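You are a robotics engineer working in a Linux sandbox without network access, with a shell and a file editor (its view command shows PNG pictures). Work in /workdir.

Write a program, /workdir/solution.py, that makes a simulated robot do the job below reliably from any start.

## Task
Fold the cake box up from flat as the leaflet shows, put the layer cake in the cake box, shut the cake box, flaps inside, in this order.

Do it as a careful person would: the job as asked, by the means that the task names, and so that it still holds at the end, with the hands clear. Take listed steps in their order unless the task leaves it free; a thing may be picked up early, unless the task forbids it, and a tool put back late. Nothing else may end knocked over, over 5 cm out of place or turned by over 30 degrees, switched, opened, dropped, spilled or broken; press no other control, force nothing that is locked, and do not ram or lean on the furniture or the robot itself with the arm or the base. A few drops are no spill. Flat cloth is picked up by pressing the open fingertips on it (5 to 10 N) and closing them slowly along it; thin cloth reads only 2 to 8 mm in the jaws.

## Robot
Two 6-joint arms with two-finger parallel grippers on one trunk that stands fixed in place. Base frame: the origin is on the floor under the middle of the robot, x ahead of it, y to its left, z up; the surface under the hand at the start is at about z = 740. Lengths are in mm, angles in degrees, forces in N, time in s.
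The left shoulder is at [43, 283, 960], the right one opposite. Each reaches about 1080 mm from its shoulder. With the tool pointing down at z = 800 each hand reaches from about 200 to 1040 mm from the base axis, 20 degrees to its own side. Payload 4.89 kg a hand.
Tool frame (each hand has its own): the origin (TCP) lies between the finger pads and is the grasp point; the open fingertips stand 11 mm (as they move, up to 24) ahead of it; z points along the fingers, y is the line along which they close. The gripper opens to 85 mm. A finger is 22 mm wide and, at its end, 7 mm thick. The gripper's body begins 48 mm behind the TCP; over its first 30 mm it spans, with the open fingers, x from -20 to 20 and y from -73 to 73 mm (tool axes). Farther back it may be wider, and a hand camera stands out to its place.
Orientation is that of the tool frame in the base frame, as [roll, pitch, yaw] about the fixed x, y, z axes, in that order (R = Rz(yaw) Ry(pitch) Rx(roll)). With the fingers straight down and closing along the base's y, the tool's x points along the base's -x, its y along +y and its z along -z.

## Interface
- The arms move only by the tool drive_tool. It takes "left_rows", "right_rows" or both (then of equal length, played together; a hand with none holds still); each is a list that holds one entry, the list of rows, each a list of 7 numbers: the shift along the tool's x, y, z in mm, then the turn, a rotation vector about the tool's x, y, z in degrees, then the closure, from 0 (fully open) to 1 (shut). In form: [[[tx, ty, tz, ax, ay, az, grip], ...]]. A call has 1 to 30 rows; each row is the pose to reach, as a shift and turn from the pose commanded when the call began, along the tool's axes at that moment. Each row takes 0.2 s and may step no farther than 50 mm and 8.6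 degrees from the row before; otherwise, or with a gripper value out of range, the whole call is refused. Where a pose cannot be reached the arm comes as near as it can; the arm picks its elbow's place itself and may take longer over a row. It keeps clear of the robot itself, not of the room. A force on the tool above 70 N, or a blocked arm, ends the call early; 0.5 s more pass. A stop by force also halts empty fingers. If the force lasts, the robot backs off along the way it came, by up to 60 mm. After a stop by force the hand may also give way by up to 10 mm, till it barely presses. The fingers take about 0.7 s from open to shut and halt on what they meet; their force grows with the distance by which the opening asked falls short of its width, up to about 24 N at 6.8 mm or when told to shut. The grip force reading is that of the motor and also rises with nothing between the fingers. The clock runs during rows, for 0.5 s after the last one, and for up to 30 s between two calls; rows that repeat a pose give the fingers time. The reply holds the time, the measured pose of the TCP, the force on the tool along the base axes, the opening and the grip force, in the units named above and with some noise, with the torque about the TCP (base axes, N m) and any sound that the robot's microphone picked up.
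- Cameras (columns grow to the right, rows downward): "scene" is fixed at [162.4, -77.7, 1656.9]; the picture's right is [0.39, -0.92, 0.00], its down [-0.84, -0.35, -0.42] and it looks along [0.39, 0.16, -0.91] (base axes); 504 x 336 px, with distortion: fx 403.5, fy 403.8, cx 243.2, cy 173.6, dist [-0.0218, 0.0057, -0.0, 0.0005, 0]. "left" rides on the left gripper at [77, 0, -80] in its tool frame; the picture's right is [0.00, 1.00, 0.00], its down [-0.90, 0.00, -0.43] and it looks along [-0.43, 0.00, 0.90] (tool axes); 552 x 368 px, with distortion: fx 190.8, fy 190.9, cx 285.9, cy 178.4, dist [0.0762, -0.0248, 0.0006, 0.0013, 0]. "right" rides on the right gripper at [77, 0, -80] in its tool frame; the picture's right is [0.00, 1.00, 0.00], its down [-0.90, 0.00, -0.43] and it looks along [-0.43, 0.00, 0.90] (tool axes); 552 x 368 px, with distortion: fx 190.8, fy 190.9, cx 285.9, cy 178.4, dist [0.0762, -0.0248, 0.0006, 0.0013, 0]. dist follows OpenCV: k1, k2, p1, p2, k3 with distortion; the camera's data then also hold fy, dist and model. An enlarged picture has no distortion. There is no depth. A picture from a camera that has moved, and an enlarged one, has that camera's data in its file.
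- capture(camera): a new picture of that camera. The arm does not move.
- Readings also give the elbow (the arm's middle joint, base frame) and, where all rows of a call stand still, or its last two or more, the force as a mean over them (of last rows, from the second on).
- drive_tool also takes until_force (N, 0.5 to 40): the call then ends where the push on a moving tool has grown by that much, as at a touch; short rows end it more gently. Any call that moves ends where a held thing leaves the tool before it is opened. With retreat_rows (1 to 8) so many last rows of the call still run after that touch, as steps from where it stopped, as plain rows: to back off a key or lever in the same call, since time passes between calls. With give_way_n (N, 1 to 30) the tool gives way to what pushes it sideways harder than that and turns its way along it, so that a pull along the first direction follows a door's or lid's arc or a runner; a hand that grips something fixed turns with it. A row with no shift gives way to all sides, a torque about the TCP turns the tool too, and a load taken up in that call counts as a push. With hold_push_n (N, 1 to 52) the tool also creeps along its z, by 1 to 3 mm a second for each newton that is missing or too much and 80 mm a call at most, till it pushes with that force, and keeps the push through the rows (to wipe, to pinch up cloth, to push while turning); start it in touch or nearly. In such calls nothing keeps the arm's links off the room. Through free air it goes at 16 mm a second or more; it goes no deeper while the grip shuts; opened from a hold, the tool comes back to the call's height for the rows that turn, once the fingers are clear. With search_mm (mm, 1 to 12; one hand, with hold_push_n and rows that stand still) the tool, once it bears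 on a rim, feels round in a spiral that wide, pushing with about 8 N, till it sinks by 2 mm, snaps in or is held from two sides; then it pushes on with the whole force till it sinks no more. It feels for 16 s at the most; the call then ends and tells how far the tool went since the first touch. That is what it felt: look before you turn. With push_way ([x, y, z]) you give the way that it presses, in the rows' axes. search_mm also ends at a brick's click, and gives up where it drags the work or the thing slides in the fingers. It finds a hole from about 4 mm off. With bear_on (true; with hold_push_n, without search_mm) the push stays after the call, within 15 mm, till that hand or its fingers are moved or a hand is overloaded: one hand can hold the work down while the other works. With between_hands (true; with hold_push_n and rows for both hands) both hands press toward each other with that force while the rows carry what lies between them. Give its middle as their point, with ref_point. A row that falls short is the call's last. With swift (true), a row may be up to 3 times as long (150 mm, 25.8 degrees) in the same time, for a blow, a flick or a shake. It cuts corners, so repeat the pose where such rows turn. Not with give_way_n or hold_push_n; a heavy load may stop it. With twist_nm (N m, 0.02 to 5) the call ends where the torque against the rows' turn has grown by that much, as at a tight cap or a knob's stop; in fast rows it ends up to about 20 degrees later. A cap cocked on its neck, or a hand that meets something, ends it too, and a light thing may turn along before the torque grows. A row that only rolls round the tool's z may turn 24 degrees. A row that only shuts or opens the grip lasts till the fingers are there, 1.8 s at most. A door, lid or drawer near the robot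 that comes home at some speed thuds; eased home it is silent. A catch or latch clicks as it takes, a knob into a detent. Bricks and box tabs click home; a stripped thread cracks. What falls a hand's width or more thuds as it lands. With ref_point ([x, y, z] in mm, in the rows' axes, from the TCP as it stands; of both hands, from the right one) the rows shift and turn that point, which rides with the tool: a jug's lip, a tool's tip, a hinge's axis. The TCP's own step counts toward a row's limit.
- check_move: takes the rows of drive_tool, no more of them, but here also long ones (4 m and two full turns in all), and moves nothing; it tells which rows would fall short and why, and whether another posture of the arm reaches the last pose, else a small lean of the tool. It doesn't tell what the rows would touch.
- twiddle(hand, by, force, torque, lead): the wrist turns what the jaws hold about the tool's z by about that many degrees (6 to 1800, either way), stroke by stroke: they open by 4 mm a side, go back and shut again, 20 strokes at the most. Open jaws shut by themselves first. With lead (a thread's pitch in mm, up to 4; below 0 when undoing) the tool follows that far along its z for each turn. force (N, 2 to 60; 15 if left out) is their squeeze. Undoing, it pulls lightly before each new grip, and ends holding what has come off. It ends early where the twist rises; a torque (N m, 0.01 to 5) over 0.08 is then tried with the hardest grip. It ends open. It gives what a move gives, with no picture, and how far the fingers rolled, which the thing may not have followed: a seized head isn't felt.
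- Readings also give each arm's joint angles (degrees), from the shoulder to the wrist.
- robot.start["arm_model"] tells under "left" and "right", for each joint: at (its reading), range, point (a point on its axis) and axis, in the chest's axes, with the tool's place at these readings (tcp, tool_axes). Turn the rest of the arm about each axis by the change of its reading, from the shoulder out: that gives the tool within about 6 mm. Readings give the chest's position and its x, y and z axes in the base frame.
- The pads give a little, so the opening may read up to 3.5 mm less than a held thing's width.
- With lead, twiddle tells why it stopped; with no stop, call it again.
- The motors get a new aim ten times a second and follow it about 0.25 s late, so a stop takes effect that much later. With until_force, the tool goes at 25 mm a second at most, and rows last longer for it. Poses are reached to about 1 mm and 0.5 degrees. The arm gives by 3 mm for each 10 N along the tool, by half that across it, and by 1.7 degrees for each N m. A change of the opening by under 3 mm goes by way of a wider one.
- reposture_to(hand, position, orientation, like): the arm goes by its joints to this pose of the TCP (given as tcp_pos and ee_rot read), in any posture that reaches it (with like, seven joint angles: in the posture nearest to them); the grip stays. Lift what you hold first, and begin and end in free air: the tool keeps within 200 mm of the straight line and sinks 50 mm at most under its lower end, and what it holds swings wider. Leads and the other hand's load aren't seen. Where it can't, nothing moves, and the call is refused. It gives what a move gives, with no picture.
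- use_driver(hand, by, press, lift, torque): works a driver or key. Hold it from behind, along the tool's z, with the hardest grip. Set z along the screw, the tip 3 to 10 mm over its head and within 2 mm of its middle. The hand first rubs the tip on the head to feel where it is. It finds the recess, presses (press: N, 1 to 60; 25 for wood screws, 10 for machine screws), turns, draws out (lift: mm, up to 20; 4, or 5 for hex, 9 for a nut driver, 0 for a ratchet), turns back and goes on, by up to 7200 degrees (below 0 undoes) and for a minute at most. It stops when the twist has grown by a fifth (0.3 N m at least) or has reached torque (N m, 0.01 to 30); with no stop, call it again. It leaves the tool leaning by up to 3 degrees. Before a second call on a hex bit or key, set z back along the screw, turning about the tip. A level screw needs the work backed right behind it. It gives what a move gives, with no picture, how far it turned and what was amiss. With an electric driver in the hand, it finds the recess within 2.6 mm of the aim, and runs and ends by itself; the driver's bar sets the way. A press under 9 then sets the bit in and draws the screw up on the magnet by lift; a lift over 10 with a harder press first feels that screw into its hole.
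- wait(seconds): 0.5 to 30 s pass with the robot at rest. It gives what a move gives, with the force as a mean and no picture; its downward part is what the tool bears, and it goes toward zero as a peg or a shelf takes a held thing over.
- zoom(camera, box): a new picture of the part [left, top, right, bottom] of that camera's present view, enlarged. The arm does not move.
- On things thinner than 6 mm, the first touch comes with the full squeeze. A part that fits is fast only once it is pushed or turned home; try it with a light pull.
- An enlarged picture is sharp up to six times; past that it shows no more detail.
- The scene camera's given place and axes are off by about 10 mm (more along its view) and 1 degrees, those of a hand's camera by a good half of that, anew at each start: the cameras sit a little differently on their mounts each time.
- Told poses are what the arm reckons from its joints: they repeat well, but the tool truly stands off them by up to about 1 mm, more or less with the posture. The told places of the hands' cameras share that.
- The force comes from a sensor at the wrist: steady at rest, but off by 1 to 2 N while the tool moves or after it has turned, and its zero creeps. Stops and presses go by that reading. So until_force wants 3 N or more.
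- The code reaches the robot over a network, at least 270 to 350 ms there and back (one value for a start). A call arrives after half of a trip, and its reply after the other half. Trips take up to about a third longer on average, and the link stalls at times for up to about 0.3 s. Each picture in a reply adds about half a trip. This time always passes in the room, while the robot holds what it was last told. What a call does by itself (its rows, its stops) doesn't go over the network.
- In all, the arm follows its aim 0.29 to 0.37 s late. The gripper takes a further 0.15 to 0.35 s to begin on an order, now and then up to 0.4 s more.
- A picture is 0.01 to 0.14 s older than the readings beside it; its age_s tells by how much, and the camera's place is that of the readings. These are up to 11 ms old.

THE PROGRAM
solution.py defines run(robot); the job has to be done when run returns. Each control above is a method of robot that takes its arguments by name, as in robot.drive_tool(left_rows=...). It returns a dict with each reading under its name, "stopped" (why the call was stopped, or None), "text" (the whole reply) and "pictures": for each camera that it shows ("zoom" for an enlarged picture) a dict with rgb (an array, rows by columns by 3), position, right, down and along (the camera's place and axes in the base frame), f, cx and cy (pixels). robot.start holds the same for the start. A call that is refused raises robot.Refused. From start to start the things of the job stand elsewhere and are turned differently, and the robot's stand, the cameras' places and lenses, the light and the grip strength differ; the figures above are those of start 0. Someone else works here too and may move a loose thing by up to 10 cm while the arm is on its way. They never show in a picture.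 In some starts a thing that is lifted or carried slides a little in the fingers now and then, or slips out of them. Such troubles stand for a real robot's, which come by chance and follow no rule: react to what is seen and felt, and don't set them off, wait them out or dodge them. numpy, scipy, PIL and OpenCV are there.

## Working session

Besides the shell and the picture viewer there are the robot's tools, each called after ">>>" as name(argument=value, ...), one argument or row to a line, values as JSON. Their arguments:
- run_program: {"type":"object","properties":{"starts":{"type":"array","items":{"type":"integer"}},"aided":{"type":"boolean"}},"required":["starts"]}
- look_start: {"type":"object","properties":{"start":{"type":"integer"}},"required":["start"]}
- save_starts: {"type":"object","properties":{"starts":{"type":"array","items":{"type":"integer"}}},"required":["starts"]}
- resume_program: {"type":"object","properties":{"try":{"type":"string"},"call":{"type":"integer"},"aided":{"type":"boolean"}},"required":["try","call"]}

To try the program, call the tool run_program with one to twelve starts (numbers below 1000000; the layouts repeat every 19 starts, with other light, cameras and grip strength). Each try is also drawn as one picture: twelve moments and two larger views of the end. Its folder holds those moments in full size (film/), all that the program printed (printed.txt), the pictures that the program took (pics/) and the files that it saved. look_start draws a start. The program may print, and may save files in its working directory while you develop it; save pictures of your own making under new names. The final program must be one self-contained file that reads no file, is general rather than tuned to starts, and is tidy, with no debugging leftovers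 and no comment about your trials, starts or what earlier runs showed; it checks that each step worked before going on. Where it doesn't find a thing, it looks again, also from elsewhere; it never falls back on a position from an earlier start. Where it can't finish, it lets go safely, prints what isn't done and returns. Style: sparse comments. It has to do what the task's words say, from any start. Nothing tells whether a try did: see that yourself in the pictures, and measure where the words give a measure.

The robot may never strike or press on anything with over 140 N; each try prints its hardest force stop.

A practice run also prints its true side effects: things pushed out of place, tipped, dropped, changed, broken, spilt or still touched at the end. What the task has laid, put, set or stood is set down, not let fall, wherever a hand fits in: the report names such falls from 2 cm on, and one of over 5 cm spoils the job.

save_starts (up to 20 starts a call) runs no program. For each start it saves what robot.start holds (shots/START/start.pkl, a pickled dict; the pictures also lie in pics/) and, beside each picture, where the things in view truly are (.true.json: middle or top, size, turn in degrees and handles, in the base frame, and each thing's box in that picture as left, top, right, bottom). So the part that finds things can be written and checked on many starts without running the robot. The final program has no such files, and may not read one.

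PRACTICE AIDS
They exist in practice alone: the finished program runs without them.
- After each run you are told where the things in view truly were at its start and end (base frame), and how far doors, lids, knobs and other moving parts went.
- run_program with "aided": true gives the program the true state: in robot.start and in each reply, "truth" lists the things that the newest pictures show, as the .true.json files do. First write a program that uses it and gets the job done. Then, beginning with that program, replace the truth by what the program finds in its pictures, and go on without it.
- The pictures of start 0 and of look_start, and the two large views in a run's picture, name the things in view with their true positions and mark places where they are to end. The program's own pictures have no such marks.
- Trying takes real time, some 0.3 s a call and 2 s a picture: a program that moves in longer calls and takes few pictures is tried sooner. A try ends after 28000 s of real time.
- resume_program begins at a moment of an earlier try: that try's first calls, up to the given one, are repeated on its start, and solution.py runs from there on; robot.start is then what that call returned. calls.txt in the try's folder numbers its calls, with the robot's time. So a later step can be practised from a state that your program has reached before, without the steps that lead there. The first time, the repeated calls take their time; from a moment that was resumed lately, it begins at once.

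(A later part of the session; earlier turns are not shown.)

View /workdir/pics/m.png

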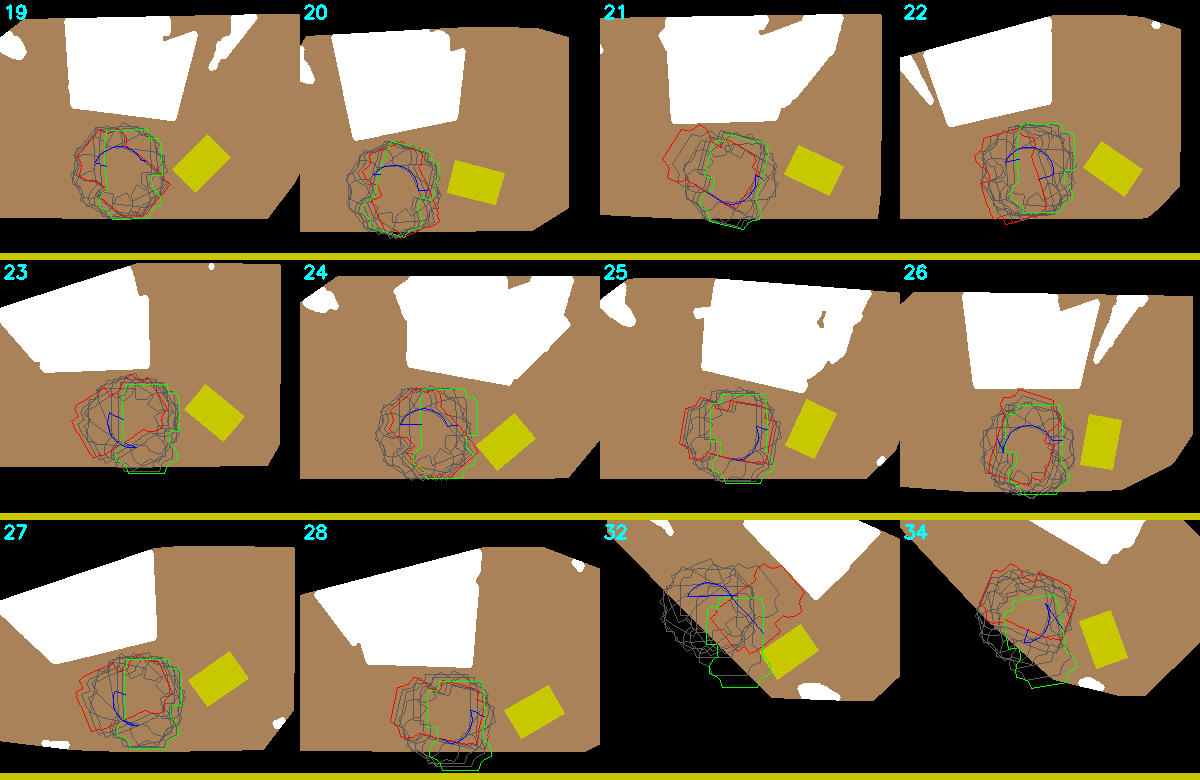

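```bash
cd /workdir; ls; ls src dev; wc -l src/*; cat src/a_math.py src/b_card.py
```

```text
__pycache__
dev
geom.py
pics
runs
shots
show_truth.py
solution.py
src
start0
dev:
e1.py
e10.py
e11.py
e12.py
e13.py
e14.py
e15.py
e15a.py
e15b.py
e16.py
e16a.py
e16b.py
e17.py
e17a.py
e18.py
e18b.py
e19.py
e2.py
e20.py
e21.py
e3.py
e4.py
e5.py
e6.py
e7.py
e8.py
e9.py
gview.py
lib.py
lp.py
man.py
mk.sh
mont.py
ortho.py
rect.py
s1.py
s2.py
t1.py
t2.py
t3.py

src:
a_math.py
b_card.py
c_view.py
d_arms.py
e_poses.py
f_room.py
   81 src/a_math.py
   71 src/b_card.py
  239 src/c_view.py
  141 src/d_arms.py
   69 src/e_poses.py
  131 src/f_room.py
  732 total
"""Fold a cake box up from its flat blank, put the layer cake in it and shut it."""
import re

import cv2
import numpy as np
from scipy.optimize import least_squares
from scipy.spatial.transform import Rotation

HANDS = ('left', 'right')
TABLE = 740.0
CAKE = (140, 52, 30)
BOARD = (200, 130, 12)
UP = np.array([0, 0, 1.0])


class Failed(Exception):
    pass


def sind(a):
    return np.sin(np.radians(a))


def cosd(a):
    return np.cos(np.radians(a))


def wrap(a):
    return (a + 180) % 360 - 180


def bearing(v):
    return np.degrees(np.arctan2(v[..., 1], v[..., 0]))


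def turn(axis, degrees):
    return Rotation.from_rotvec(np.asarray(axis, float) * degrees, degrees=True).as_matrix()


def pose(R, p):
    T = np.eye(4)
    T[:3, :3], T[:3, 3] = R, p
    return T


def on_table(x, y, yaw):
    T = np.zeros(np.shape(yaw) + (4, 4))
    T[..., 0, 0] = T[..., 1, 1] = cosd(yaw)
    T[..., 0, 1], T[..., 1, 0] = -sind(yaw), sind(yaw)
    T[..., 0, 3], T[..., 1, 3], T[..., 2, 3] = x, y, TABLE
    T[..., 2, 2] = T[..., 3, 3] = 1
    return T


def planar(T):
    return np.array([T[0, 3], T[1, 3], bearing(T[:, 0])])


def apply(T, P):
    P = np.asarray(P, float)
    return P @ np.swapaxes(T[..., :3, :3], -1, -2) + (T[..., None, :3, 3] if T.ndim > 2 else T[:3, 3])


def shifted(T, d):
    return pose(T[:3, :3], T[:3, 3] + d)


def axes(z, x):
    z = np.asarray(z, float) / np.linalg.norm(z)
    x = np.asarray(x, float) - z * np.dot(x, z)
    x /= np.linalg.norm(x)
    return np.column_stack([x, np.cross(z, x), z])


def rotvec(A, B):
    return Rotation.from_matrix(A[:3, :3].T @ B[:3, :3]).as_rotvec(degrees=True)


def blend(A, B, t):
    return pose(A[:3, :3] @ turn(rotvec(A, B), t), A[:3, 3] + t * (B[:3, 3] - A[:3, 3]))


# ---- The card. Box frame: x along the long side, y toward the lid, z up from the table. ----

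def mirrored(half):
    return half + [(-x, y) for x, y in half[::-1]]


def card_panels():
    """name: (parent, point on the crease, axis of the crease, outline as it lies flat)"""
    across = lambda parent, y, half: (parent, (0, y), (np.sign(y), 0, 0), mirrored(half))
    panels = {
        'base': (None, None, None, mirrored([(91, -49.5), (91, 49.6)])),
        'front': across('base', -49.5, [(91.5, -49.5), (91.5, -91.7)]),
        'ridge': across('front', -91.7, [(88.5, -91.7), (88.2, -96.5)]),
        'inner': across('ridge', -96.5, [(88.2, -96.5), (85.5, -137.5), (66.3, -137.5), (66, -139.4), (33, -139.4), (32.7, -137.5)]),
        'back': across('base', 49.6, [(91.3, 49.6), (91.3, 91.6)]),
        'lid': across('back', 91.6, [(87.5, 91.6), (87.5, 183.6)]),
        'flap': across('lid', 183.6, [(82.3, 183.6), (70.5, 217.6)]),
    }
    side = [(91, -47.4), (133, -47.4), (133, 47.1), (91, 47.1)]
    ear = [(93, -47.4), (93, -103), (121.5, -103), (131.7, -83), (131.7, -47.4)]
    wing = [(87.5, 96.2), (93, 97.3), (100, 101), (107, 108), (112, 115.5), (117, 124.5), (122.3, 135.5), (122.3, 164.5), (87.5, 178.7)]
    for k in (1, -1):
        flip = lambda outline: [(k * x, y) for x, y in outline]
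        panels['side', k] = ('base', (91 * k, 0), (0, -k, 0), flip(side))
        panels['ear', k] = (('side', k), (0, -47.4), (-1, 0, 0), flip(ear))
        panels['wing', k] = ('lid', (87.5 * k, 0), (0, -k, 0), flip(wing))
    return panels


def edge_points(outline, spacing):
    """Points along an outline, with the direction of the edge at each."""
    outline = np.array(outline, float)
    points, ways = [], []
    for a, b in zip(outline, np.roll(outline, -1, 0)):
        length = np.linalg.norm(b - a)
        n = int(length / spacing)
        points += [a + (b - a) * (i + .5) / n for i in range(n)]
        ways += [(b - a) / length] * n
    return np.pad(points, ((0, 0), (0, 1))), np.pad(ways, ((0, 0), (0, 1)))


PANELS = card_panels()
CORNERS = {name: np.pad(np.array(p[3], float), ((0, 0), (0, 1))) for name, p in PANELS.items()}
EDGES = {name: edge_points(p[3], 4) for name, p in PANELS.items()}


def folded(B, angles):
    """The pose of each panel, for a box at B with its creases at these angles."""
    poses = {}
    for name, (parent, point, axis, _) in PANELS.items():
        if parent is None:
            poses[name] = shifted(B, [0, 0, .8])
        elif angles.get(name):
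            R, p = turn(axis, angles[name]), np.array([*point, 0])
            poses[name] = poses[parent] @ pose(R, p - R @ p)
        else:
            poses[name] = poses[parent]
    return poses


def card_shape(B, angles):
    return [apply(T, CORNERS[name]) for name, T in folded(B, angles).items()]


def lid_point(back, lid, along, below):
    """(y, z) of a point so far along the lid from its crease and so far under it."""
    slope = 180 - back - lid
    return (49.6 + 42 * cosd(back) - along * cosd(slope) - below * sind(slope),
            .8 + 42 * sind(back) + along * sind(slope) - below * cosd(slope))
```

```bash
cd /workdir; cat src/c_view.py
```

```text
# ---- Seeing ----

class View:
    """A picture and its camera. seat: how the camera truly sits on its mount (shift, turn)."""

    def __init__(self, picture, seat):
        self.pic, self.seat = picture, seat
        self.rgb = picture['rgb'].astype(np.float32)
        r, g, b = cv2.split(cv2.GaussianBlur(self.rgb, (0, 0), .7))
        self.red = (r + b - 2 * g) / (r + g + b + 20)
        self.warm = (r - b) / (r + g + b + 20)
        self.told = np.column_stack([picture[k] for k in ('right', 'down', 'along')])
        bright = np.maximum(r, g)
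        dark = np.uint8((self.warm < .13) & (bright < 110) | (bright < 30))
        self.hidden = np.float32(cv2.dilate(cv2.morphologyEx(dark, cv2.MORPH_OPEN, np.ones((3, 3))), np.ones((5, 5))))
        wood = (self.warm > .15) & (self.red < .18) & (self.hidden == 0)
        self.wood_warm, self.wood_red = (np.median(self.warm[wood]), np.median(self.red[wood])) if wood.any() else (.22, .02)
        self.level = self.wood_red + .14
        self.card = np.float32(np.where(self.red > self.level, 1, -1) * (1 - self.hidden))

    def eye(self):
        return self.pic['position'] + self.told @ self.seat[:3]

    def project(self, P, seat=None):
        pic, seat = self.pic, self.seat if seat is None else seat
        d = ((P - pic['position']) @ self.told - seat[:3]) @ turn(seat[3:], 1)
        xy = d[..., :2] / np.maximum(d[..., 2:], 1)
        k1, k2, p1, p2, k3 = pic.get('dist', np.zeros(5))
        x, y = xy[..., 0], xy[..., 1]
        r2 = np.minimum(x * x + y * y, 3.3)
        gain = 1 + r2 * (k1 + r2 * (k2 + r2 * k3))
        u = x * gain + 2 * p1 * x * y + p2 * (r2 + 2 * x * x)
        v = y * gain + 2 * p2 * x * y + p1 * (r2 + 2 * y * y)
        uv = np.stack([pic['cx'] + pic['f'] * u, pic['cy'] + pic.get('fy', pic['f']) * v], -1)
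        return np.where(d[..., 2:] > 1, np.clip(uv, -2000, 2000), -2000)

    @staticmethod
    def sample(image, uv):
        uv = np.asarray(uv, np.float32)
        values = cv2.remap(image, uv[..., 0], uv[..., 1], cv2.INTER_LINEAR, borderMode=cv2.BORDER_REPLICATE)
        values[~((uv >= 0) & (uv <= np.array(image.shape[1::-1]) - 1)).all(-1)] = np.nan
        return values

    def cover(self, polygons, scale=2):
        """A mask of what these polygons cover in the picture."""
        mask = np.zeros(np.array(self.red.shape) * scale, np.uint8)
        for P in polygons:
            ring = np.linspace(P, np.roll(P, -1, 0), 4, endpoint=False).transpose(1, 0, 2).reshape(-1, 3)
            cv2.fillPoly(mask, [np.int32(np.round(((self.project(ring) + .5) * scale - .5) * 8))], 1, shift=3)
        return cv2.resize(mask.astype(np.float32), self.red.shape[::-1], interpolation=cv2.INTER_AREA)


class Grid:
    """A square of the table, seen from above."""

    def __init__(self, middle, half, cell):
        self.origin, self.cell = np.asarray(middle[:2], float) - half, cell
        steps = np.arange(int(2 * half / cell) + 1) * cell
        self.xy = self.origin + np.stack(np.meshgrid(steps, steps), -1)

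    def show(self, view, image, z=TABLE):
        return view.sample(image, view.project(np.dstack([self.xy, np.full(self.xy.shape[:2], z)])))

    def cells(self, P):
        return (np.asarray(P)[..., :2] - self.origin) / self.cell

    def fill(self, polygons):
        mask = np.zeros(self.xy.shape[:2], np.uint8)
        for P in polygons:
            cv2.fillPoly(mask, [np.int32(np.round(self.cells(P) * 8))], 1, shift=3)
        return mask

    def read(self, image, P):
        col, row = np.moveaxis(np.clip(np.round(self.cells(P)), 0, len(image) - 1).astype(int), -1, 0)
        return image[row, col]


def search(view, image, shape, middle, half, yaws, size):
    """The place near middle where shape(pose) best matches what is positive in image. Returns (score, place)."""
    cell = size / 65
    grid, patch = Grid(middle, half + size, cell), Grid(middle, size, cell)
    seen, eye, best = np.nan_to_num(grid.show(view, np.float32(image))), view.eye(), (-1, np.array([*middle[:2], 0]))
    for yaw in yaws:
        polygons = [eye + (P - eye) * (eye[2] - TABLE) / (eye[2] - P[:, 2:]) for P in shape(on_table(*middle[:2], yaw))]
        inside = patch.fill(polygons)
        around = cv2.dilate(inside, np.ones((9, 9))) - inside
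        if not around.any():
            continue
        template = np.float32(inside / inside.sum() - around / around.sum()) / 2
        _, score, _, at = cv2.minMaxLoc(cv2.matchTemplate(seen, template, cv2.TM_CCORR))
        if score > best[0]:
            best = score, np.array([*(grid.xy[at[1], at[0]] + size), yaw])
    return best


def search_card(view, angles, middle, half, yaws=range(0, 360, 8)):
    return search(view, view.card, lambda B: card_shape(B, angles), middle, half, yaws, 260)


def rough_angles(views, place, angles, free):
    """Tries the free creases through their range, one by one, and keeps what explains the red in the pictures best."""
    B, angles = on_table(*place), dict(angles)
    for name in list(free) * 2:
        def merit(a):
            shape = card_shape(B, {**angles, name: a})
            return sum((view.cover(shape, 1) * view.card).sum() for view in views) - .5 * abs(a - angles[name])
        angles[name] = max([angles[name], *range(0, 125, 12)], key=merit)
    return angles


def match_edges(view, seat, poses, reach):
    """Where the picture shows the edge of the card near each point of the model's silhouette."""
    names = np.concatenate([[i] * len(EDGES[name][0]) for i, name in enumerate(PANELS)])
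    flat = np.vstack([EDGES[name][0] for name in PANELS])
    P = np.vstack([apply(poses[name], EDGES[name][0]) for name in PANELS])
    Q = np.vstack([apply(poses[name], EDGES[name][0] + EDGES[name][1]) for name in PANELS])
    view.seat = seat
    uv = view.project(P)
    along = view.project(Q) - uv
    length = np.linalg.norm(along, axis=1) + 1e-9
    normal = along[:, ::-1] * [1, -1] / length[:, None]
    scale = view.pic['f'] / ((P - view.eye()) @ view.told[:, 2])
    line = lambda image, steps: view.sample(image, uv[:, None] + normal[:, None] * np.array(steps)[:, None])
    cover = view.cover([apply(poses[name], CORNERS[name]) for name in PANELS])
    normal *= np.where(np.diff(line(cover, [-2, 2]))[:, 0] > 0, -1, 1)[:, None]
    covered = line(cover, [-3, -1.5, 1.5, 3, 4.5])
    rim = (covered[:, :2].min(1) > .8) & (covered[:, 2:].max(1) < .2) & (length > .35 * scale)
    steps = np.arange(-reach - 3, reach + 3.1, .5)
    red = line(view.red, steps)
    rim &= line(view.hidden, [-3, 0, 3]).max(1) == 0
    inner, outer = (red[:, :-12] + red[:, 2:-10]) / 2, (red[:, 12:] + red[:, 10:-2]) / 2
    drop = np.where((inner > view.level) & (outer < view.level), inner - outer + red[:, 4:-8] - red[:, 8:-4], 0)
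    drop = np.nan_to_num(drop) * (1 - .4 * np.abs(steps[6:-6]) / reach)
    best, rows = drop.argmax(1), np.arange(len(P))
    a, b = inner[rows, best], outer[rows, best]
    window = red[rows[:, None], best[:, None] + np.arange(2, 11)]
    share = np.clip((window - b[:, None]) / np.maximum(a - b, .01)[:, None], -.2, 1.2)
    offset = steps[best + 2] - .25 + .5 * share.sum(1)
    found = (drop[rows, best] > .15) & np.isfinite(offset)
    return dict(panel=names[rim], flat=flat[rim], normal=normal[rim], scale=scale[rim], found=found[rim],
                at=(uv + normal * np.nan_to_num(offset)[:, None])[rim])


class Fit:
    """Fits the card's silhouette to pictures: its place, the free creases and, if asked, the camera's seat."""

    def __init__(self, views, place, angles, free=(), seat=False, leeway=100, reaches=(12, 7, 4, 3, 2.5)):
        self.views, self.free = views, list(free)
        self.start = np.array([*place, *views[0].seat, 0, *[angles.get(name, 0) for name in free]], float)
        self.base_angles = angles
        spread = np.array([leeway, leeway, leeway / 2, *[8 * seat] * 3, *[seat] * 3, .3, *[25] * len(free)], float)
        vary, x = spread > 0, self.start.copy()
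        for reach in reaches:
            self.set(x)
            self.matches = [match_edges(view, self.seat, self.poses, reach) for view in views]

            def residuals(values):
                x[vary] = values
                self.set(x)
                errors = np.concatenate([e[m['found']] for e, m in zip(self.errors(), self.matches)])
                soft = np.sign(errors) * np.sqrt(np.log1p((errors / (reach / 5)) ** 2)) * (reach / 5)
                return np.concatenate([soft, (values - self.start[vary]) / spread[vary]])
            x[vary] = least_squares(residuals, x[vary], x_scale='jac', max_nfev=6).x
        self.set(x)
        for view in views:
            view.seat = self.seat
        self.panel = np.concatenate([m['panel'] for m in self.matches])
        self.error = np.concatenate([np.where(m['found'], e / m['scale'], 99) for e, m in zip(self.errors(), self.matches)])
        self.count = len(self.error)
        self.share = np.mean(np.abs(self.error) < 1.6) if self.count else 0

    def set(self, x):
        self.place, self.seat, self.bias = x[:3].copy(), x[3:9].copy(), x[9]
        self.angles = {**self.base_angles, **dict(zip(self.free, x[10:]))}
        self.poses = folded(on_table(*self.place), self.angles)

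    def errors(self):
        T = np.array(list(self.poses.values()))
        for view, m in zip(self.views, self.matches):
            P = np.einsum('nij,nj->ni', T[m['panel'], :3, :3], m['flat']) + T[m['panel'], :3, 3]
            yield ((m['at'] - view.project(P, self.seat)) * m['normal']).sum(1) - self.bias

    def agrees(self, name):
        """The share of this panel's visible rim that lies where the model has it; None if too little shows."""
        error = self.error[self.panel == list(PANELS).index(name)]
        return np.mean(np.abs(error) < 2.5) if len(error) >= 5 else None


def block(T, length, width, bottom, top):
    """The top and the sides of a block."""
    ring = np.array([(1, 1), (-1, 1), (-1, -1), (1, -1)]) * [length / 2, width / 2]
    upper, lower = (apply(T, np.column_stack([ring, [z] * 4])) for z in (top, bottom))
    return [upper] + [np.array([upper[i - 1], upper[i], lower[i], lower[i - 1]]) for i in range(4)]


def search_cake(view, middle, half, bottom):
    """The cake is a deeper orange than the wood, and not as red as the card."""
    orange = np.clip((view.warm - view.wood_warm + view.red - view.wood_red - .05) / .06, -1, 1)
    image = np.where(view.red > view.level, -1, orange) * (1 - view.hidden)
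    shape = lambda T: block(T, *CAKE[:2], bottom, bottom + CAKE[2])
    score, place = search(view, image, shape, middle, half, range(0, 180, 8), 130)
    return search(view, image, shape, place, 40, place[2] + np.arange(-9, 10, 3), 130)


def search_board(view, cake):
    """The board is paler and yellower than the table."""
    light = np.log(view.rgb.sum(2) + 20)
    pale = (light - cv2.GaussianBlur(light, (0, 0), 40)) - 4 * (view.red - view.wood_red)
    image = np.where(view.warm > .6 * view.wood_warm, np.clip(pale / .15, -1, 1), -1) * (1 - view.hidden)
    image[view.cover(block(on_table(*cake), *CAKE[:2], BOARD[2], BOARD[2] + CAKE[2])) > 0] = .3
    return search(view, image, lambda T: block(T, *BOARD[:2], BOARD[2], BOARD[2])[:1], cake, 110, range(0, 180, 5), 160)


def fit_cake(view, place, top):
    """Fits the outline of the cake's top. Returns its place, its height and the share of the outline that agrees."""
    flat, ways = edge_points(np.array([(1, 1), (-1, 1), (-1, -1), (1, -1)]) * [CAKE[0] / 2, CAKE[1] / 2], 3)
    outward = ways[:, [1, 0, 2]] * [1, -1, 0]
    start = np.array([*place, top], float)
    colour = np.log(cv2.GaussianBlur(view.rgb, (0, 0), .8) + 12)
    colour = np.dstack([colour.mean(2), 5 * view.warm, 5 * view.red])
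    seen = lambda x, P: view.project(apply(shifted(on_table(*x[:3]), [0, 0, x[3]]), P))
    x, rows = start.copy(), np.arange(len(flat))
    for reach in (12, 8, 5, 4):
        steps = np.arange(-reach - 1.5, reach + 1.6, .5)
        line = seen(x, flat[:, None] + outward[:, None] * steps[:, None])
        along = view.sample(colour, line)
        change = np.nan_to_num(np.linalg.norm(along[:, 6:] - along[:, :-6], axis=2))
        peak = (change[:, 1:-1] >= np.maximum(change[:, :-2], change[:, 2:])) & (change[:, 1:-1] > np.maximum(.45 * change.max(1), .14)[:, None])
        at = line[rows, peak.argmax(1) + 4]
        visible = view.sample(view.hidden, line)[:, :len(steps) // 2 + 4].max(1) == 0
        found = peak.any(1) & visible
        way = seen(x, flat + ways) - seen(x, flat)
        normal = way[:, ::-1] * [1, -1]
        normal /= np.abs((normal * (seen(x, flat + outward) - seen(x, flat))).sum(1))[:, None] + 1e-9
        error = lambda x: ((at - seen(x, flat)) * normal).sum(1)[found]
        x = least_squares(lambda x: np.concatenate([error(x), (x - start) / [30, 30, 15, 6]]), x, loss='cauchy', f_scale=reach / 4).x
    return x[:3], x[3], (np.abs(error(x)) < 2.2).sum() / max(visible.sum(), len(flat) / 2)
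```

```bash
cd /workdir; cat src/d_arms.py src/e_poses.py src/f_room.py
```

```text
# ---- The arms ----

SHOULDER = {'left': np.array([60, 420.0]), 'right': np.array([60, -420.0])}
SIDE = {'left': 1, 'right': -1}
HAND = {1: 'left', -1: 'right'}
TIP = 23.8


def tips(width):
    """How far the fingertips stand ahead of the TCP at this opening."""
    return TIP + 57.15 * (np.sqrt(1 - (width / 114.3 - .106) ** 2) - .994)


def arm_posture(hand, T):
    """The wrist's distance from the shoulder's axis, the stretch of the arm and the roll of its last joint."""
    wrist = T[..., :3, 3] - 242 * T[..., :3, 2]
    way = wrist[..., :2] - SHOULDER[hand]
    radius = np.maximum(np.linalg.norm(way, axis=-1), 135)
    plane = bearing(way) + SIDE[hand] * np.degrees(np.arcsin(134 / radius))
    stretch = np.hypot(np.sqrt(radius ** 2 - 134 ** 2) - 100, wrist[..., 2] - 960)
    return radius, stretch, wrap(bearing(T[..., 0]) - plane - 180)


def strain(hand, T):
    """By about how many mm a tool pose is out of easy reach; below zero it has room to spare."""
    radius, stretch, roll = arm_posture(hand, T)
    other = np.linalg.norm(T[..., :2, 3] - SHOULDER[HAND[-SIDE[hand]]], axis=-1)
    shelf = np.where(T[..., 2, 3] < TABLE + 90, 190 + 58 * np.abs(T[..., 0, 1]) - T[..., 0, 3], -99)
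    return np.maximum.reduce([stretch - 775, 300 - radius, 280 - other, 2 * (np.abs(roll) - 162), shelf])


def overhead(hand, xy, height, heading):
    """The tool pointing down over xy, or as near to that as is easily reached."""
    way = np.asarray(xy[:2]) - SHOULDER[hand]
    radius = np.linalg.norm(way)
    x, y = SHOULDER[hand] + way * np.clip(radius, 340, 880 - .38 * height) / radius
    return pose(axes(-UP, [cosd(heading), sind(heading), 0]), [max(x, 270), y, TABLE + height])


class Arms:
    """Keeps track of the commanded poses and turns lists of poses into rows."""

    def __init__(self, robot):
        self.robot, self.state = robot, robot.start
        self.aim = {hand: self.place(hand) for hand in HANDS}
        self.trust = {hand: 2 for hand in HANDS}
        self.zero = {hand: np.array(self.state[hand + '_force']) for hand in HANDS}
        self.opening = {hand: min(self.width(hand), 85) for hand in HANDS}

    def place(self, hand):
        return pose(Rotation.from_euler('xyz', self.state[hand + '_ee_rot'], degrees=True).as_matrix(), self.state[hand + '_tcp_pos'])

    def width(self, hand):
        return self.state[hand + '_grip_width']

    def force(self, hand):
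        return np.array(self.state[hand + '_force']) - self.zero[hand]

    def settle(self, *hands):
        """The hands stand in free air: zero their force and check the commanded pose against the measured one."""
        for hand in hands:
            self.zero[hand] = np.array(self.state[hand + '_force'])
            if np.linalg.norm(self.place(hand)[:3, 3] - self.aim[hand][:3, 3]) > 2:
                self.trust[hand] = 0
            self.aim[hand] = blend(self.aim[hand], self.place(hand), 1 / (1 + self.trust[hand]))
            self.trust[hand] = min(self.trust[hand] + 1, 6)

    def resync(self, hand):
        T = self.place(hand)
        give = T[:3, :3] @ (T[:3, :3].T @ self.force(hand) * [.15, .15, .3])
        self.aim[hand], self.trust[hand] = shifted(T, -give), 0

    def rows(self, paths):
        def row(hand, T, width):
            shift = (np.linalg.inv(self.aim[hand]) @ T)[:3, 3]
            return [float(v) for v in (*shift, *rotvec(self.aim[hand], T), np.clip(1 - width / 85, 0, 1))]
        return {hand + '_rows': [[row(hand, *step) for step in path]] for hand, path in paths.items()}

    def paths(self, ways, step, twist, smooth=False):
        """ways: for each hand a list of poses or (pose, opening). The lists run in step."""
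        stops = {}
        for hand, way in ways.items():
            stops[hand] = [(self.aim[hand], self.opening[hand])]
            for item in way + way[-1:] * (max(map(len, ways.values())) - len(way)):
                stops[hand].append(item if isinstance(item, tuple) else (item, stops[hand][-1][1]))
        paths = {hand: [] for hand in ways}
        for legs in zip(*[zip(way, way[1:]) for way in stops.values()]):
            sizes = [max(np.linalg.norm((B - A)[:3, 3]) / step, np.linalg.norm(rotvec(A, B)) / twist) for (A, _), (B, _) in legs]
            n = max(1, int(np.ceil(max(sizes) - 1e-6)))
            for hand, ((A, a), (B, b)) in zip(ways, legs):
                paths[hand] += [(blend(A, B, i / n), a + (b - a) * i / n if smooth else b) for i in range(1, n + 1)]
        return paths

    def go(self, ways, step=40, twist=8, smooth=False, carrying=False, **options):
        """Returns False if the move ended early, at the touch asked for or because the load left the hand."""
        paths = self.paths(ways, step, twist, smooth)
        while any(paths.values()):
            self.state = self.robot.drive_tool(**self.rows({hand: path[:30] for hand, path in paths.items()}), **options)
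            why, short = self.state['stopped'] or '', 'out of reach' in self.state['text']
            row = re.search(r'row (\d+)', why)
            done = int(row.group(1)) if row else 30
            for hand, path in paths.items():
                self.aim[hand], self.opening[hand] = path[:done][-1]
                if why or short or 'hold_push_n' in options:
                    self.resync(hand)
            if 'held thing' in why and not carrying:
                paths = self.paths({hand: path[done - 1:] for hand, path in paths.items()}, step, twist)
            elif why and ('held thing' in why or 'until_force' in options):
                return False
            elif why or short:
                raise Failed(why or 'a pose was out of reach')
            else:
                paths = {hand: path[30:] for hand, path in paths.items()}
        return True

    def route(self, hand, T, width, height):
        """Up to that height, across and down to T, turning the way that keeps the last joint in its range."""
        A = self.aim[hand]
        A, B = (shifted(P, [0, 0, max(0, TABLE + height - P[2, 3])]) for P in (A, T))
        plain = wrap(bearing(B[:, 0]) - bearing(A[:, 0]))
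        roll = arm_posture(hand, B)[2] - arm_posture(hand, A)[2]
        half = turn(UP, (plain + 360 * np.round((roll - plain) / 360)) / 2)
        middle = blend(pose(half @ A[:3, :3], A[:3, 3]), pose(half.T @ B[:3, :3], B[:3, 3]), .5)
        way = middle[:2, 3] - SHOULDER[hand]
        middle[:2, 3] += way * max(0, 330 / np.linalg.norm(way) - 1)
        return [A, (middle, width), B, T]

    def can(self, ways):
        paths = self.paths(ways, 150, 60)
        if max(map(len, paths.values())) > 30:
            paths = self.paths(ways, 900, 170)
        return 'fall short' not in self.robot.check_move(**self.rows(paths))['text']

    def bear(self, hand, force):
        """Presses straight down, and goes on pressing while the other hand works."""
        down = [float(v) for v in -self.aim[hand][2, :3]]
        self.go({hand: [self.aim[hand]] * 5}, hold_push_n=force, bear_on=True, push_way=down)
        if self.force(hand)[2] < force / 2:
            raise Failed('the holding finger found nothing to press on')


# ---- Tool poses in the box frame. k = 1 or -1 names an end of the box. ----

def tool(point, heading, offset, lean=(0, 0)):
    """The tool's own point offset lies at point, its x runs along heading, and the wrist leans along x and y."""
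    R = axes([*-np.tan(np.radians(lean)), -1], [cosd(heading), sind(heading), 0])
    return pose(R, np.asarray(point, float) - R @ offset)


def outward(k):
    return 90 - 90 * k


def holder(k, x, y, width, swing=0):
    """Two open fingertips on the card, the wrist leaning out of the other hand's way."""
    heading = outward(k) + swing
    lean = 20 * np.array([cosd(heading), sind(heading)])
    return lambda z: (tool((k * x, y, z), heading, (11, 0, tips(width)), lean), width)


def ridge_holder(x, y, lean, offset):
    return lambda z: (tool((x, y, 44 + z), 90, (offset, 0, TIP), lean), 0)


# A shut finger whose narrow face stands d outside of a crease, at height z.
def end_finger(k, crease, y):
    return lambda d, z: tool((k * (crease + d), y, z), outward(k), (-11, 0, TIP))


def front_finger(crease):
    return lambda d, z: tool((15, crease - d, z), 90, (11, 0, TIP))


def rear_finger(crease, x):
    return lambda d, z: tool((x, crease + d, z), 90, (-11, 0, TIP))


def ear_finger(k, a):
    """The shut fingertip rolls on the ear's outer face, corner after corner, so that it does not drag the side along."""
    corner, radius = ((-11, 7), 46) if a < 34 else ((-7, 13), 39) if a < 90 else ((7, 13), 25)
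    x, y = [94, -47.4] - radius * np.array([sind(a), cosd(a)]) - corner + .8 * np.array([cosd(a), -sind(a)])
    return tool((k * x, y, np.interp(a, [0, 90], [7, 14])), outward(k), (0, 0, TIP))


def straddle(front, inner, lean, slack=0):
    """One finger behind the front wall and one on the inner wall, for these angles of the two."""
    way = lambda a: np.array([-cosd(a), sind(a)])
    foot, across = np.array([-49.5, .8]), way(180 - lean)
    top = foot + 42.2 * way(front)
    ridge = top + 4.8 * way(front + np.interp(inner, [85, 160, 180], [8, 25, 55]))
    touch = ridge + 25 * way(front + inner) + (.8 + 7 * max(0, sind(180 - front - inner - lean))) * way(front + inner - 90)
    normal = way(front + 90)
    width = slack + max(((touch - foot) @ normal + .8) / (across @ normal), (touch - ridge) @ across + .8, (touch - top) @ across + .8)
    return tool((20, *touch), 0, (0, -width / 2, tips(width)), (0, -lean)), width


def ridge_finger(z):
    return tool((-52, -48 + max(0, 46 - z) / 4, z), 180, (11, 0, TIP), (-20, 0)), 0


def lid_guide(k, back, lid, along, x, slant=1, below=-.8):
    """An open hand at one end of the lid: the inner finger on the lid, the outer one beside the wing."""
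    point = (k * x, *lid_point(back, lid, along, below))
    return tool(point, 90 - 28 * slant * k, (-11, -25 * k, tips(50)), (15 * slant * k, 0)), 50


def wall_grip(k, flip, z=12):
    return tool((k * 92.5, 0, z), 90 * flip, (0, 0, TIP))


# ---- Planning where the box is worked on ----

MIDDLE = np.array([0, 39, 0])
HAND_BALLS = np.array([(0, 0, 15, 13), (0, 25, -35, 25), (0, -25, -35, 25), (-15, 0, -103, 40), (77, 0, -92, 30), (0, 0, -170, 50), (0, 0, -242, 65)], float)
LOCKED = {('side', 1): 89.4, ('side', -1): 89.4, ('ear', 1): 90, ('ear', -1): 90, 'front': 89.3, 'ridge': 92.5, 'inner': 86.7}


def outline(angles):
    """Points round the card as it stands."""
    poses = folded(np.eye(4), angles)
    points = np.vstack([apply(poses[name], np.vstack([CORNERS[name], EDGES[name][0][::8]])) for name in PANELS])
    return points[np.hypot(*(points - MIDDLE).T[:2]) > 85]


# What each stage needs: the shape of the card, points that must and that should lie over the table, and key poses of the hands.
WALL_STAGE = (
    {}, [(-140, 0, 0), (140, 0, 0), (-90, -125, 0), (90, -125, 0), (-60, 100, 0), (60, 100, 0)],
    [(-165, 0, 0), (165, 0, 0), (15, -165, 0)],
    [(HAND[k], T) for k in (1, -1) for T in (end_finger(k, 91, 0)(50, 0), ear_finger(k, -55), ear_finger(k, 0), ear_finger(k, 145), holder(k, 50, 55, 50)(0)[0])]
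    + [('left', front_finger(-96.5)(48, 0)), ('left', straddle(28, 75, 20, 22)[0]), ('right', ridge_finger(44)[0])])
LID_STAGE = (
    LOCKED, [(-95, -50, 0), (95, -50, 0), (-60, 128, 0), (60, 128, 0)],
    [(-145, 150, 0), (145, 150, 0)],
    [(HAND[k], T) for k in (1, -1) for T in (end_finger(k, 87.5, 150)(42, 0), holder(k, 35, 113, 30)(0)[0], lid_guide(k, 58, 86, 64, 44)[0])]
    + [('right', rear_finger(183.6, -35)(42, 0)), ('left', ridge_holder(55, -50, (0, -27), 5)(0)[0]), ('right', tool((0, 0, 6), 180, (0, 0, TIP)))])


def signed_distance(mask, cell):
    """How far each cell lies outside of the mask."""
    distance = lambda m: np.minimum(cv2.distanceTransform(np.uint8(m), cv2.DIST_L2, 5), 999)
    return (np.maximum(distance(mask == 0) - .5, 0) - np.maximum(distance(mask != 0) - .5, 0)) * cell


class Room:
    """Maps of the table's edge, of what stands tall on the table, and of the low things: the board and the robot's shelf."""

    def __init__(self, views, place, board):
        grid = self.grid = Grid((650, 50), 700, 4)
        votes = 0
        for view in views:
            steep = np.linalg.norm(grid.xy - view.eye()[:2], axis=2) < 2.2 * (view.eye()[2] - TABLE)
            known = (grid.show(view, view.hidden) == 0) & steep
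            wood = known & (grid.show(view, view.warm) > .6 * view.wood_warm)
            _, label = cv2.connectedComponents(cv2.morphologyEx(np.uint8(wood), cv2.MORPH_OPEN, np.ones((2, 2))))
            table = label == np.argmax(np.bincount(label[label > 0], minlength=2))
            votes = votes + np.where(table, 1, -.7 * known)
        free = cv2.morphologyEx(np.uint8(votes > 0), cv2.MORPH_OPEN, np.ones((3, 3))) | grid.fill(card_shape(on_table(*place), {}))
        hull = np.zeros_like(free)
        cv2.fillConvexPoly(hull, cv2.convexHull(cv2.findNonZero(cv2.morphologyEx(np.uint8(votes > 0), cv2.MORPH_OPEN, np.ones((25, 25))))), 1)
        tall = cv2.morphologyEx(hull & ~free & 1, cv2.MORPH_OPEN, cv2.getStructuringElement(cv2.MORPH_ELLIPSE, (7, 7)))
        low = grid.fill(block(on_table(*board), *BOARD[:2], 0, 0)[:1]) | (grid.xy[..., 0] < 140)
        self.over_table = -signed_distance(hull, grid.cell)
        self.from_tall, self.from_low = signed_distance(tall, grid.cell), signed_distance(low, grid.cell)
        self.from_all = np.minimum(self.from_tall, self.from_low)

    def card_room(self, B, points):
        return self.grid.read(self.from_all, apply(B, points)).min(-1)

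    def support(self, B, points):
        return self.grid.read(self.over_table, apply(B, points)).min(-1)

    def hand_room(self, T, low=True):
        """The gap between the hand and the things about. The tall one, the leaflet, leans away from its foot."""
        P, radius = apply(T, HAND_BALLS[:, :3]), HAND_BALLS[:, 3]
        height = P[..., 2] - TABLE
        gap = np.where(height - radius < 270, self.grid.read(self.from_tall, P) + .3 * height - radius, 99)
        if low:
            gap = np.minimum(gap, np.where(height - radius < 20, self.grid.read(self.from_low, P) - radius, 99))
        return gap.min(-1)

    def lack(self, B, stage):
        """By how many mm a place falls short of a stage's needs, and how awkward it is otherwise."""
        angles, must, should, poses = stage
        reach = np.max([strain(hand, B @ T) for hand, T in poses], 0)
        gap = np.minimum(self.card_room(B, outline(angles)), np.min([self.hand_room(B @ T) for _, T in poses], 0))
        awkward = .15 * np.maximum(reach + 70, 0) + np.maximum(16 - gap, 0) + np.clip(5 - self.support(B, should), 0, 8)
        return np.maximum.reduce([reach, 5 - gap, 3 - self.support(B, must)]), awkward

    def work_place(self, place, stages):
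        """The best place for these stages, with the lid about toward the robot, and what it lacks."""
        best, span = np.array([place[0], place[1], 90]), np.array([270, 330, 60])
        for counts in ((19, 23, 13), (9, 9, 5)):
            x, y, yaw = (m.ravel() for m in np.meshgrid(*[c + np.linspace(-s, s, n) for c, s, n in zip(best, span, counts)]))
            needs = np.array([self.lack(on_table(x, y, yaw), stage) for stage in stages])
            lack = needs[:, 0].max(0)
            cost = 4 * np.maximum(lack, 0) + needs[:, 1].sum(0) + .3 * np.abs(yaw - 90) + .01 * np.hypot(x - place[0], y - place[1])
            i = cost.argmin()
            best, span = np.array([x[i], y[i], yaw[i]]), np.array([24, 24, 8])
        return best, lack[i]

    def slides(self, place, goal, angles, ends):
        """Ways to lead the box by a side wall: out to a free spot, round, and on to the goal. Best first."""
        first, last = (apply(on_table(*p), MIDDLE)[:2] for p in (place, goal))
        spots = last + np.stack(np.meshgrid(*[np.arange(-140, 141, 14)] * 2), -1).reshape(-1, 1, 2)
        change, plans = wrap(goal[2] - place[2]), []
        for swing in (change, change - 360 * np.sign(change))[:1 + (abs(change) > 90)]:
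            t, n = np.linspace(0, 1, 7)[:, None], int(abs(swing) / 12) + 1
            middles = np.concatenate([first + (spots - first) * t, np.repeat(spots, n, 1), (spots + (last - spots) * t)[:, 1:]], 1)
            yaws = np.broadcast_to(place[2] + swing * np.r_[[0] * 7, np.arange(1, n + 1) / n, [1] * 6], middles.shape[:2])
            B = on_table(middles[..., 0] + MIDDLE[1] * sind(yaws), middles[..., 1] - MIDDLE[1] * cosd(yaws), yaws)
            tight = np.maximum(14 - self.card_room(B, outline(angles)), 0) + np.maximum(70 - self.support(B, [MIDDLE]), 0)
            cost = (tight ** 2).sum(1) / 20 + .02 * np.linalg.norm(np.diff(middles, axis=1), axis=2).sum(1) + abs(swing) / 40
            for k in ends:
                for hand in HANDS:
                    for flip in (1, -1):
                        T = B @ wall_grip(k, flip)
                        lack = np.maximum(strain(hand, T), 3 - self.hand_room(T)).max(1)
                        lack += 99 * (np.abs(np.diff(arm_posture(hand, T)[2])).max(1) > 90)
                        total = cost + 10 * np.maximum(lack, 0) + .1 * np.maximum(lack + 50, 0)
                        plans.append((total.min(), k, hand, flip, B[total.argmin()]))
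        return sorted(plans, key=lambda plan: plan[0])

    def first_folds(self, place, goal):
        """Ways to fold one side where the blank lies: (cost, end, folding hand, place along the side, swing of the holder)."""
        B, plans = on_table(*place), []
        for k in (1, -1):
            onward = self.slides(place, goal, {('side', k): 85}, [k])[0][0]
            for hand in HANDS:
                other = HAND[-SIDE[hand]]
                for y in (0, -22, 22):
                    for swing in (0, -30, 30, -55, 55):
                        finger, hold = end_finger(k, 91, y), holder(-k, 55, y, 56, swing)(0)[0]
                        poses = [(hand, B @ finger(50, 0)), (hand, B @ finger(-35, 12)), (other, B @ hold)]
                        lack = max(max(strain(h, T), 4 - self.hand_room(T)) for h, T in poses)
                        crossed = k * SIDE[hand] * -B[1, 0]
                        cost = onward + 10 * max(lack, 0) + .1 * max(lack + 50, 0) + 10 * crossed + abs(y) / 5 + abs(swing) / 12
                        cost += 6 * (self.support(B, [(k * 152, y, 0)]) < 0) + 50 * (self.support(B, [(-k * 55, y, 0)]) < 35)
                        plans.append((cost, k, hand, y, swing))
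        return sorted(plans, key=lambda plan: plan[0])
```

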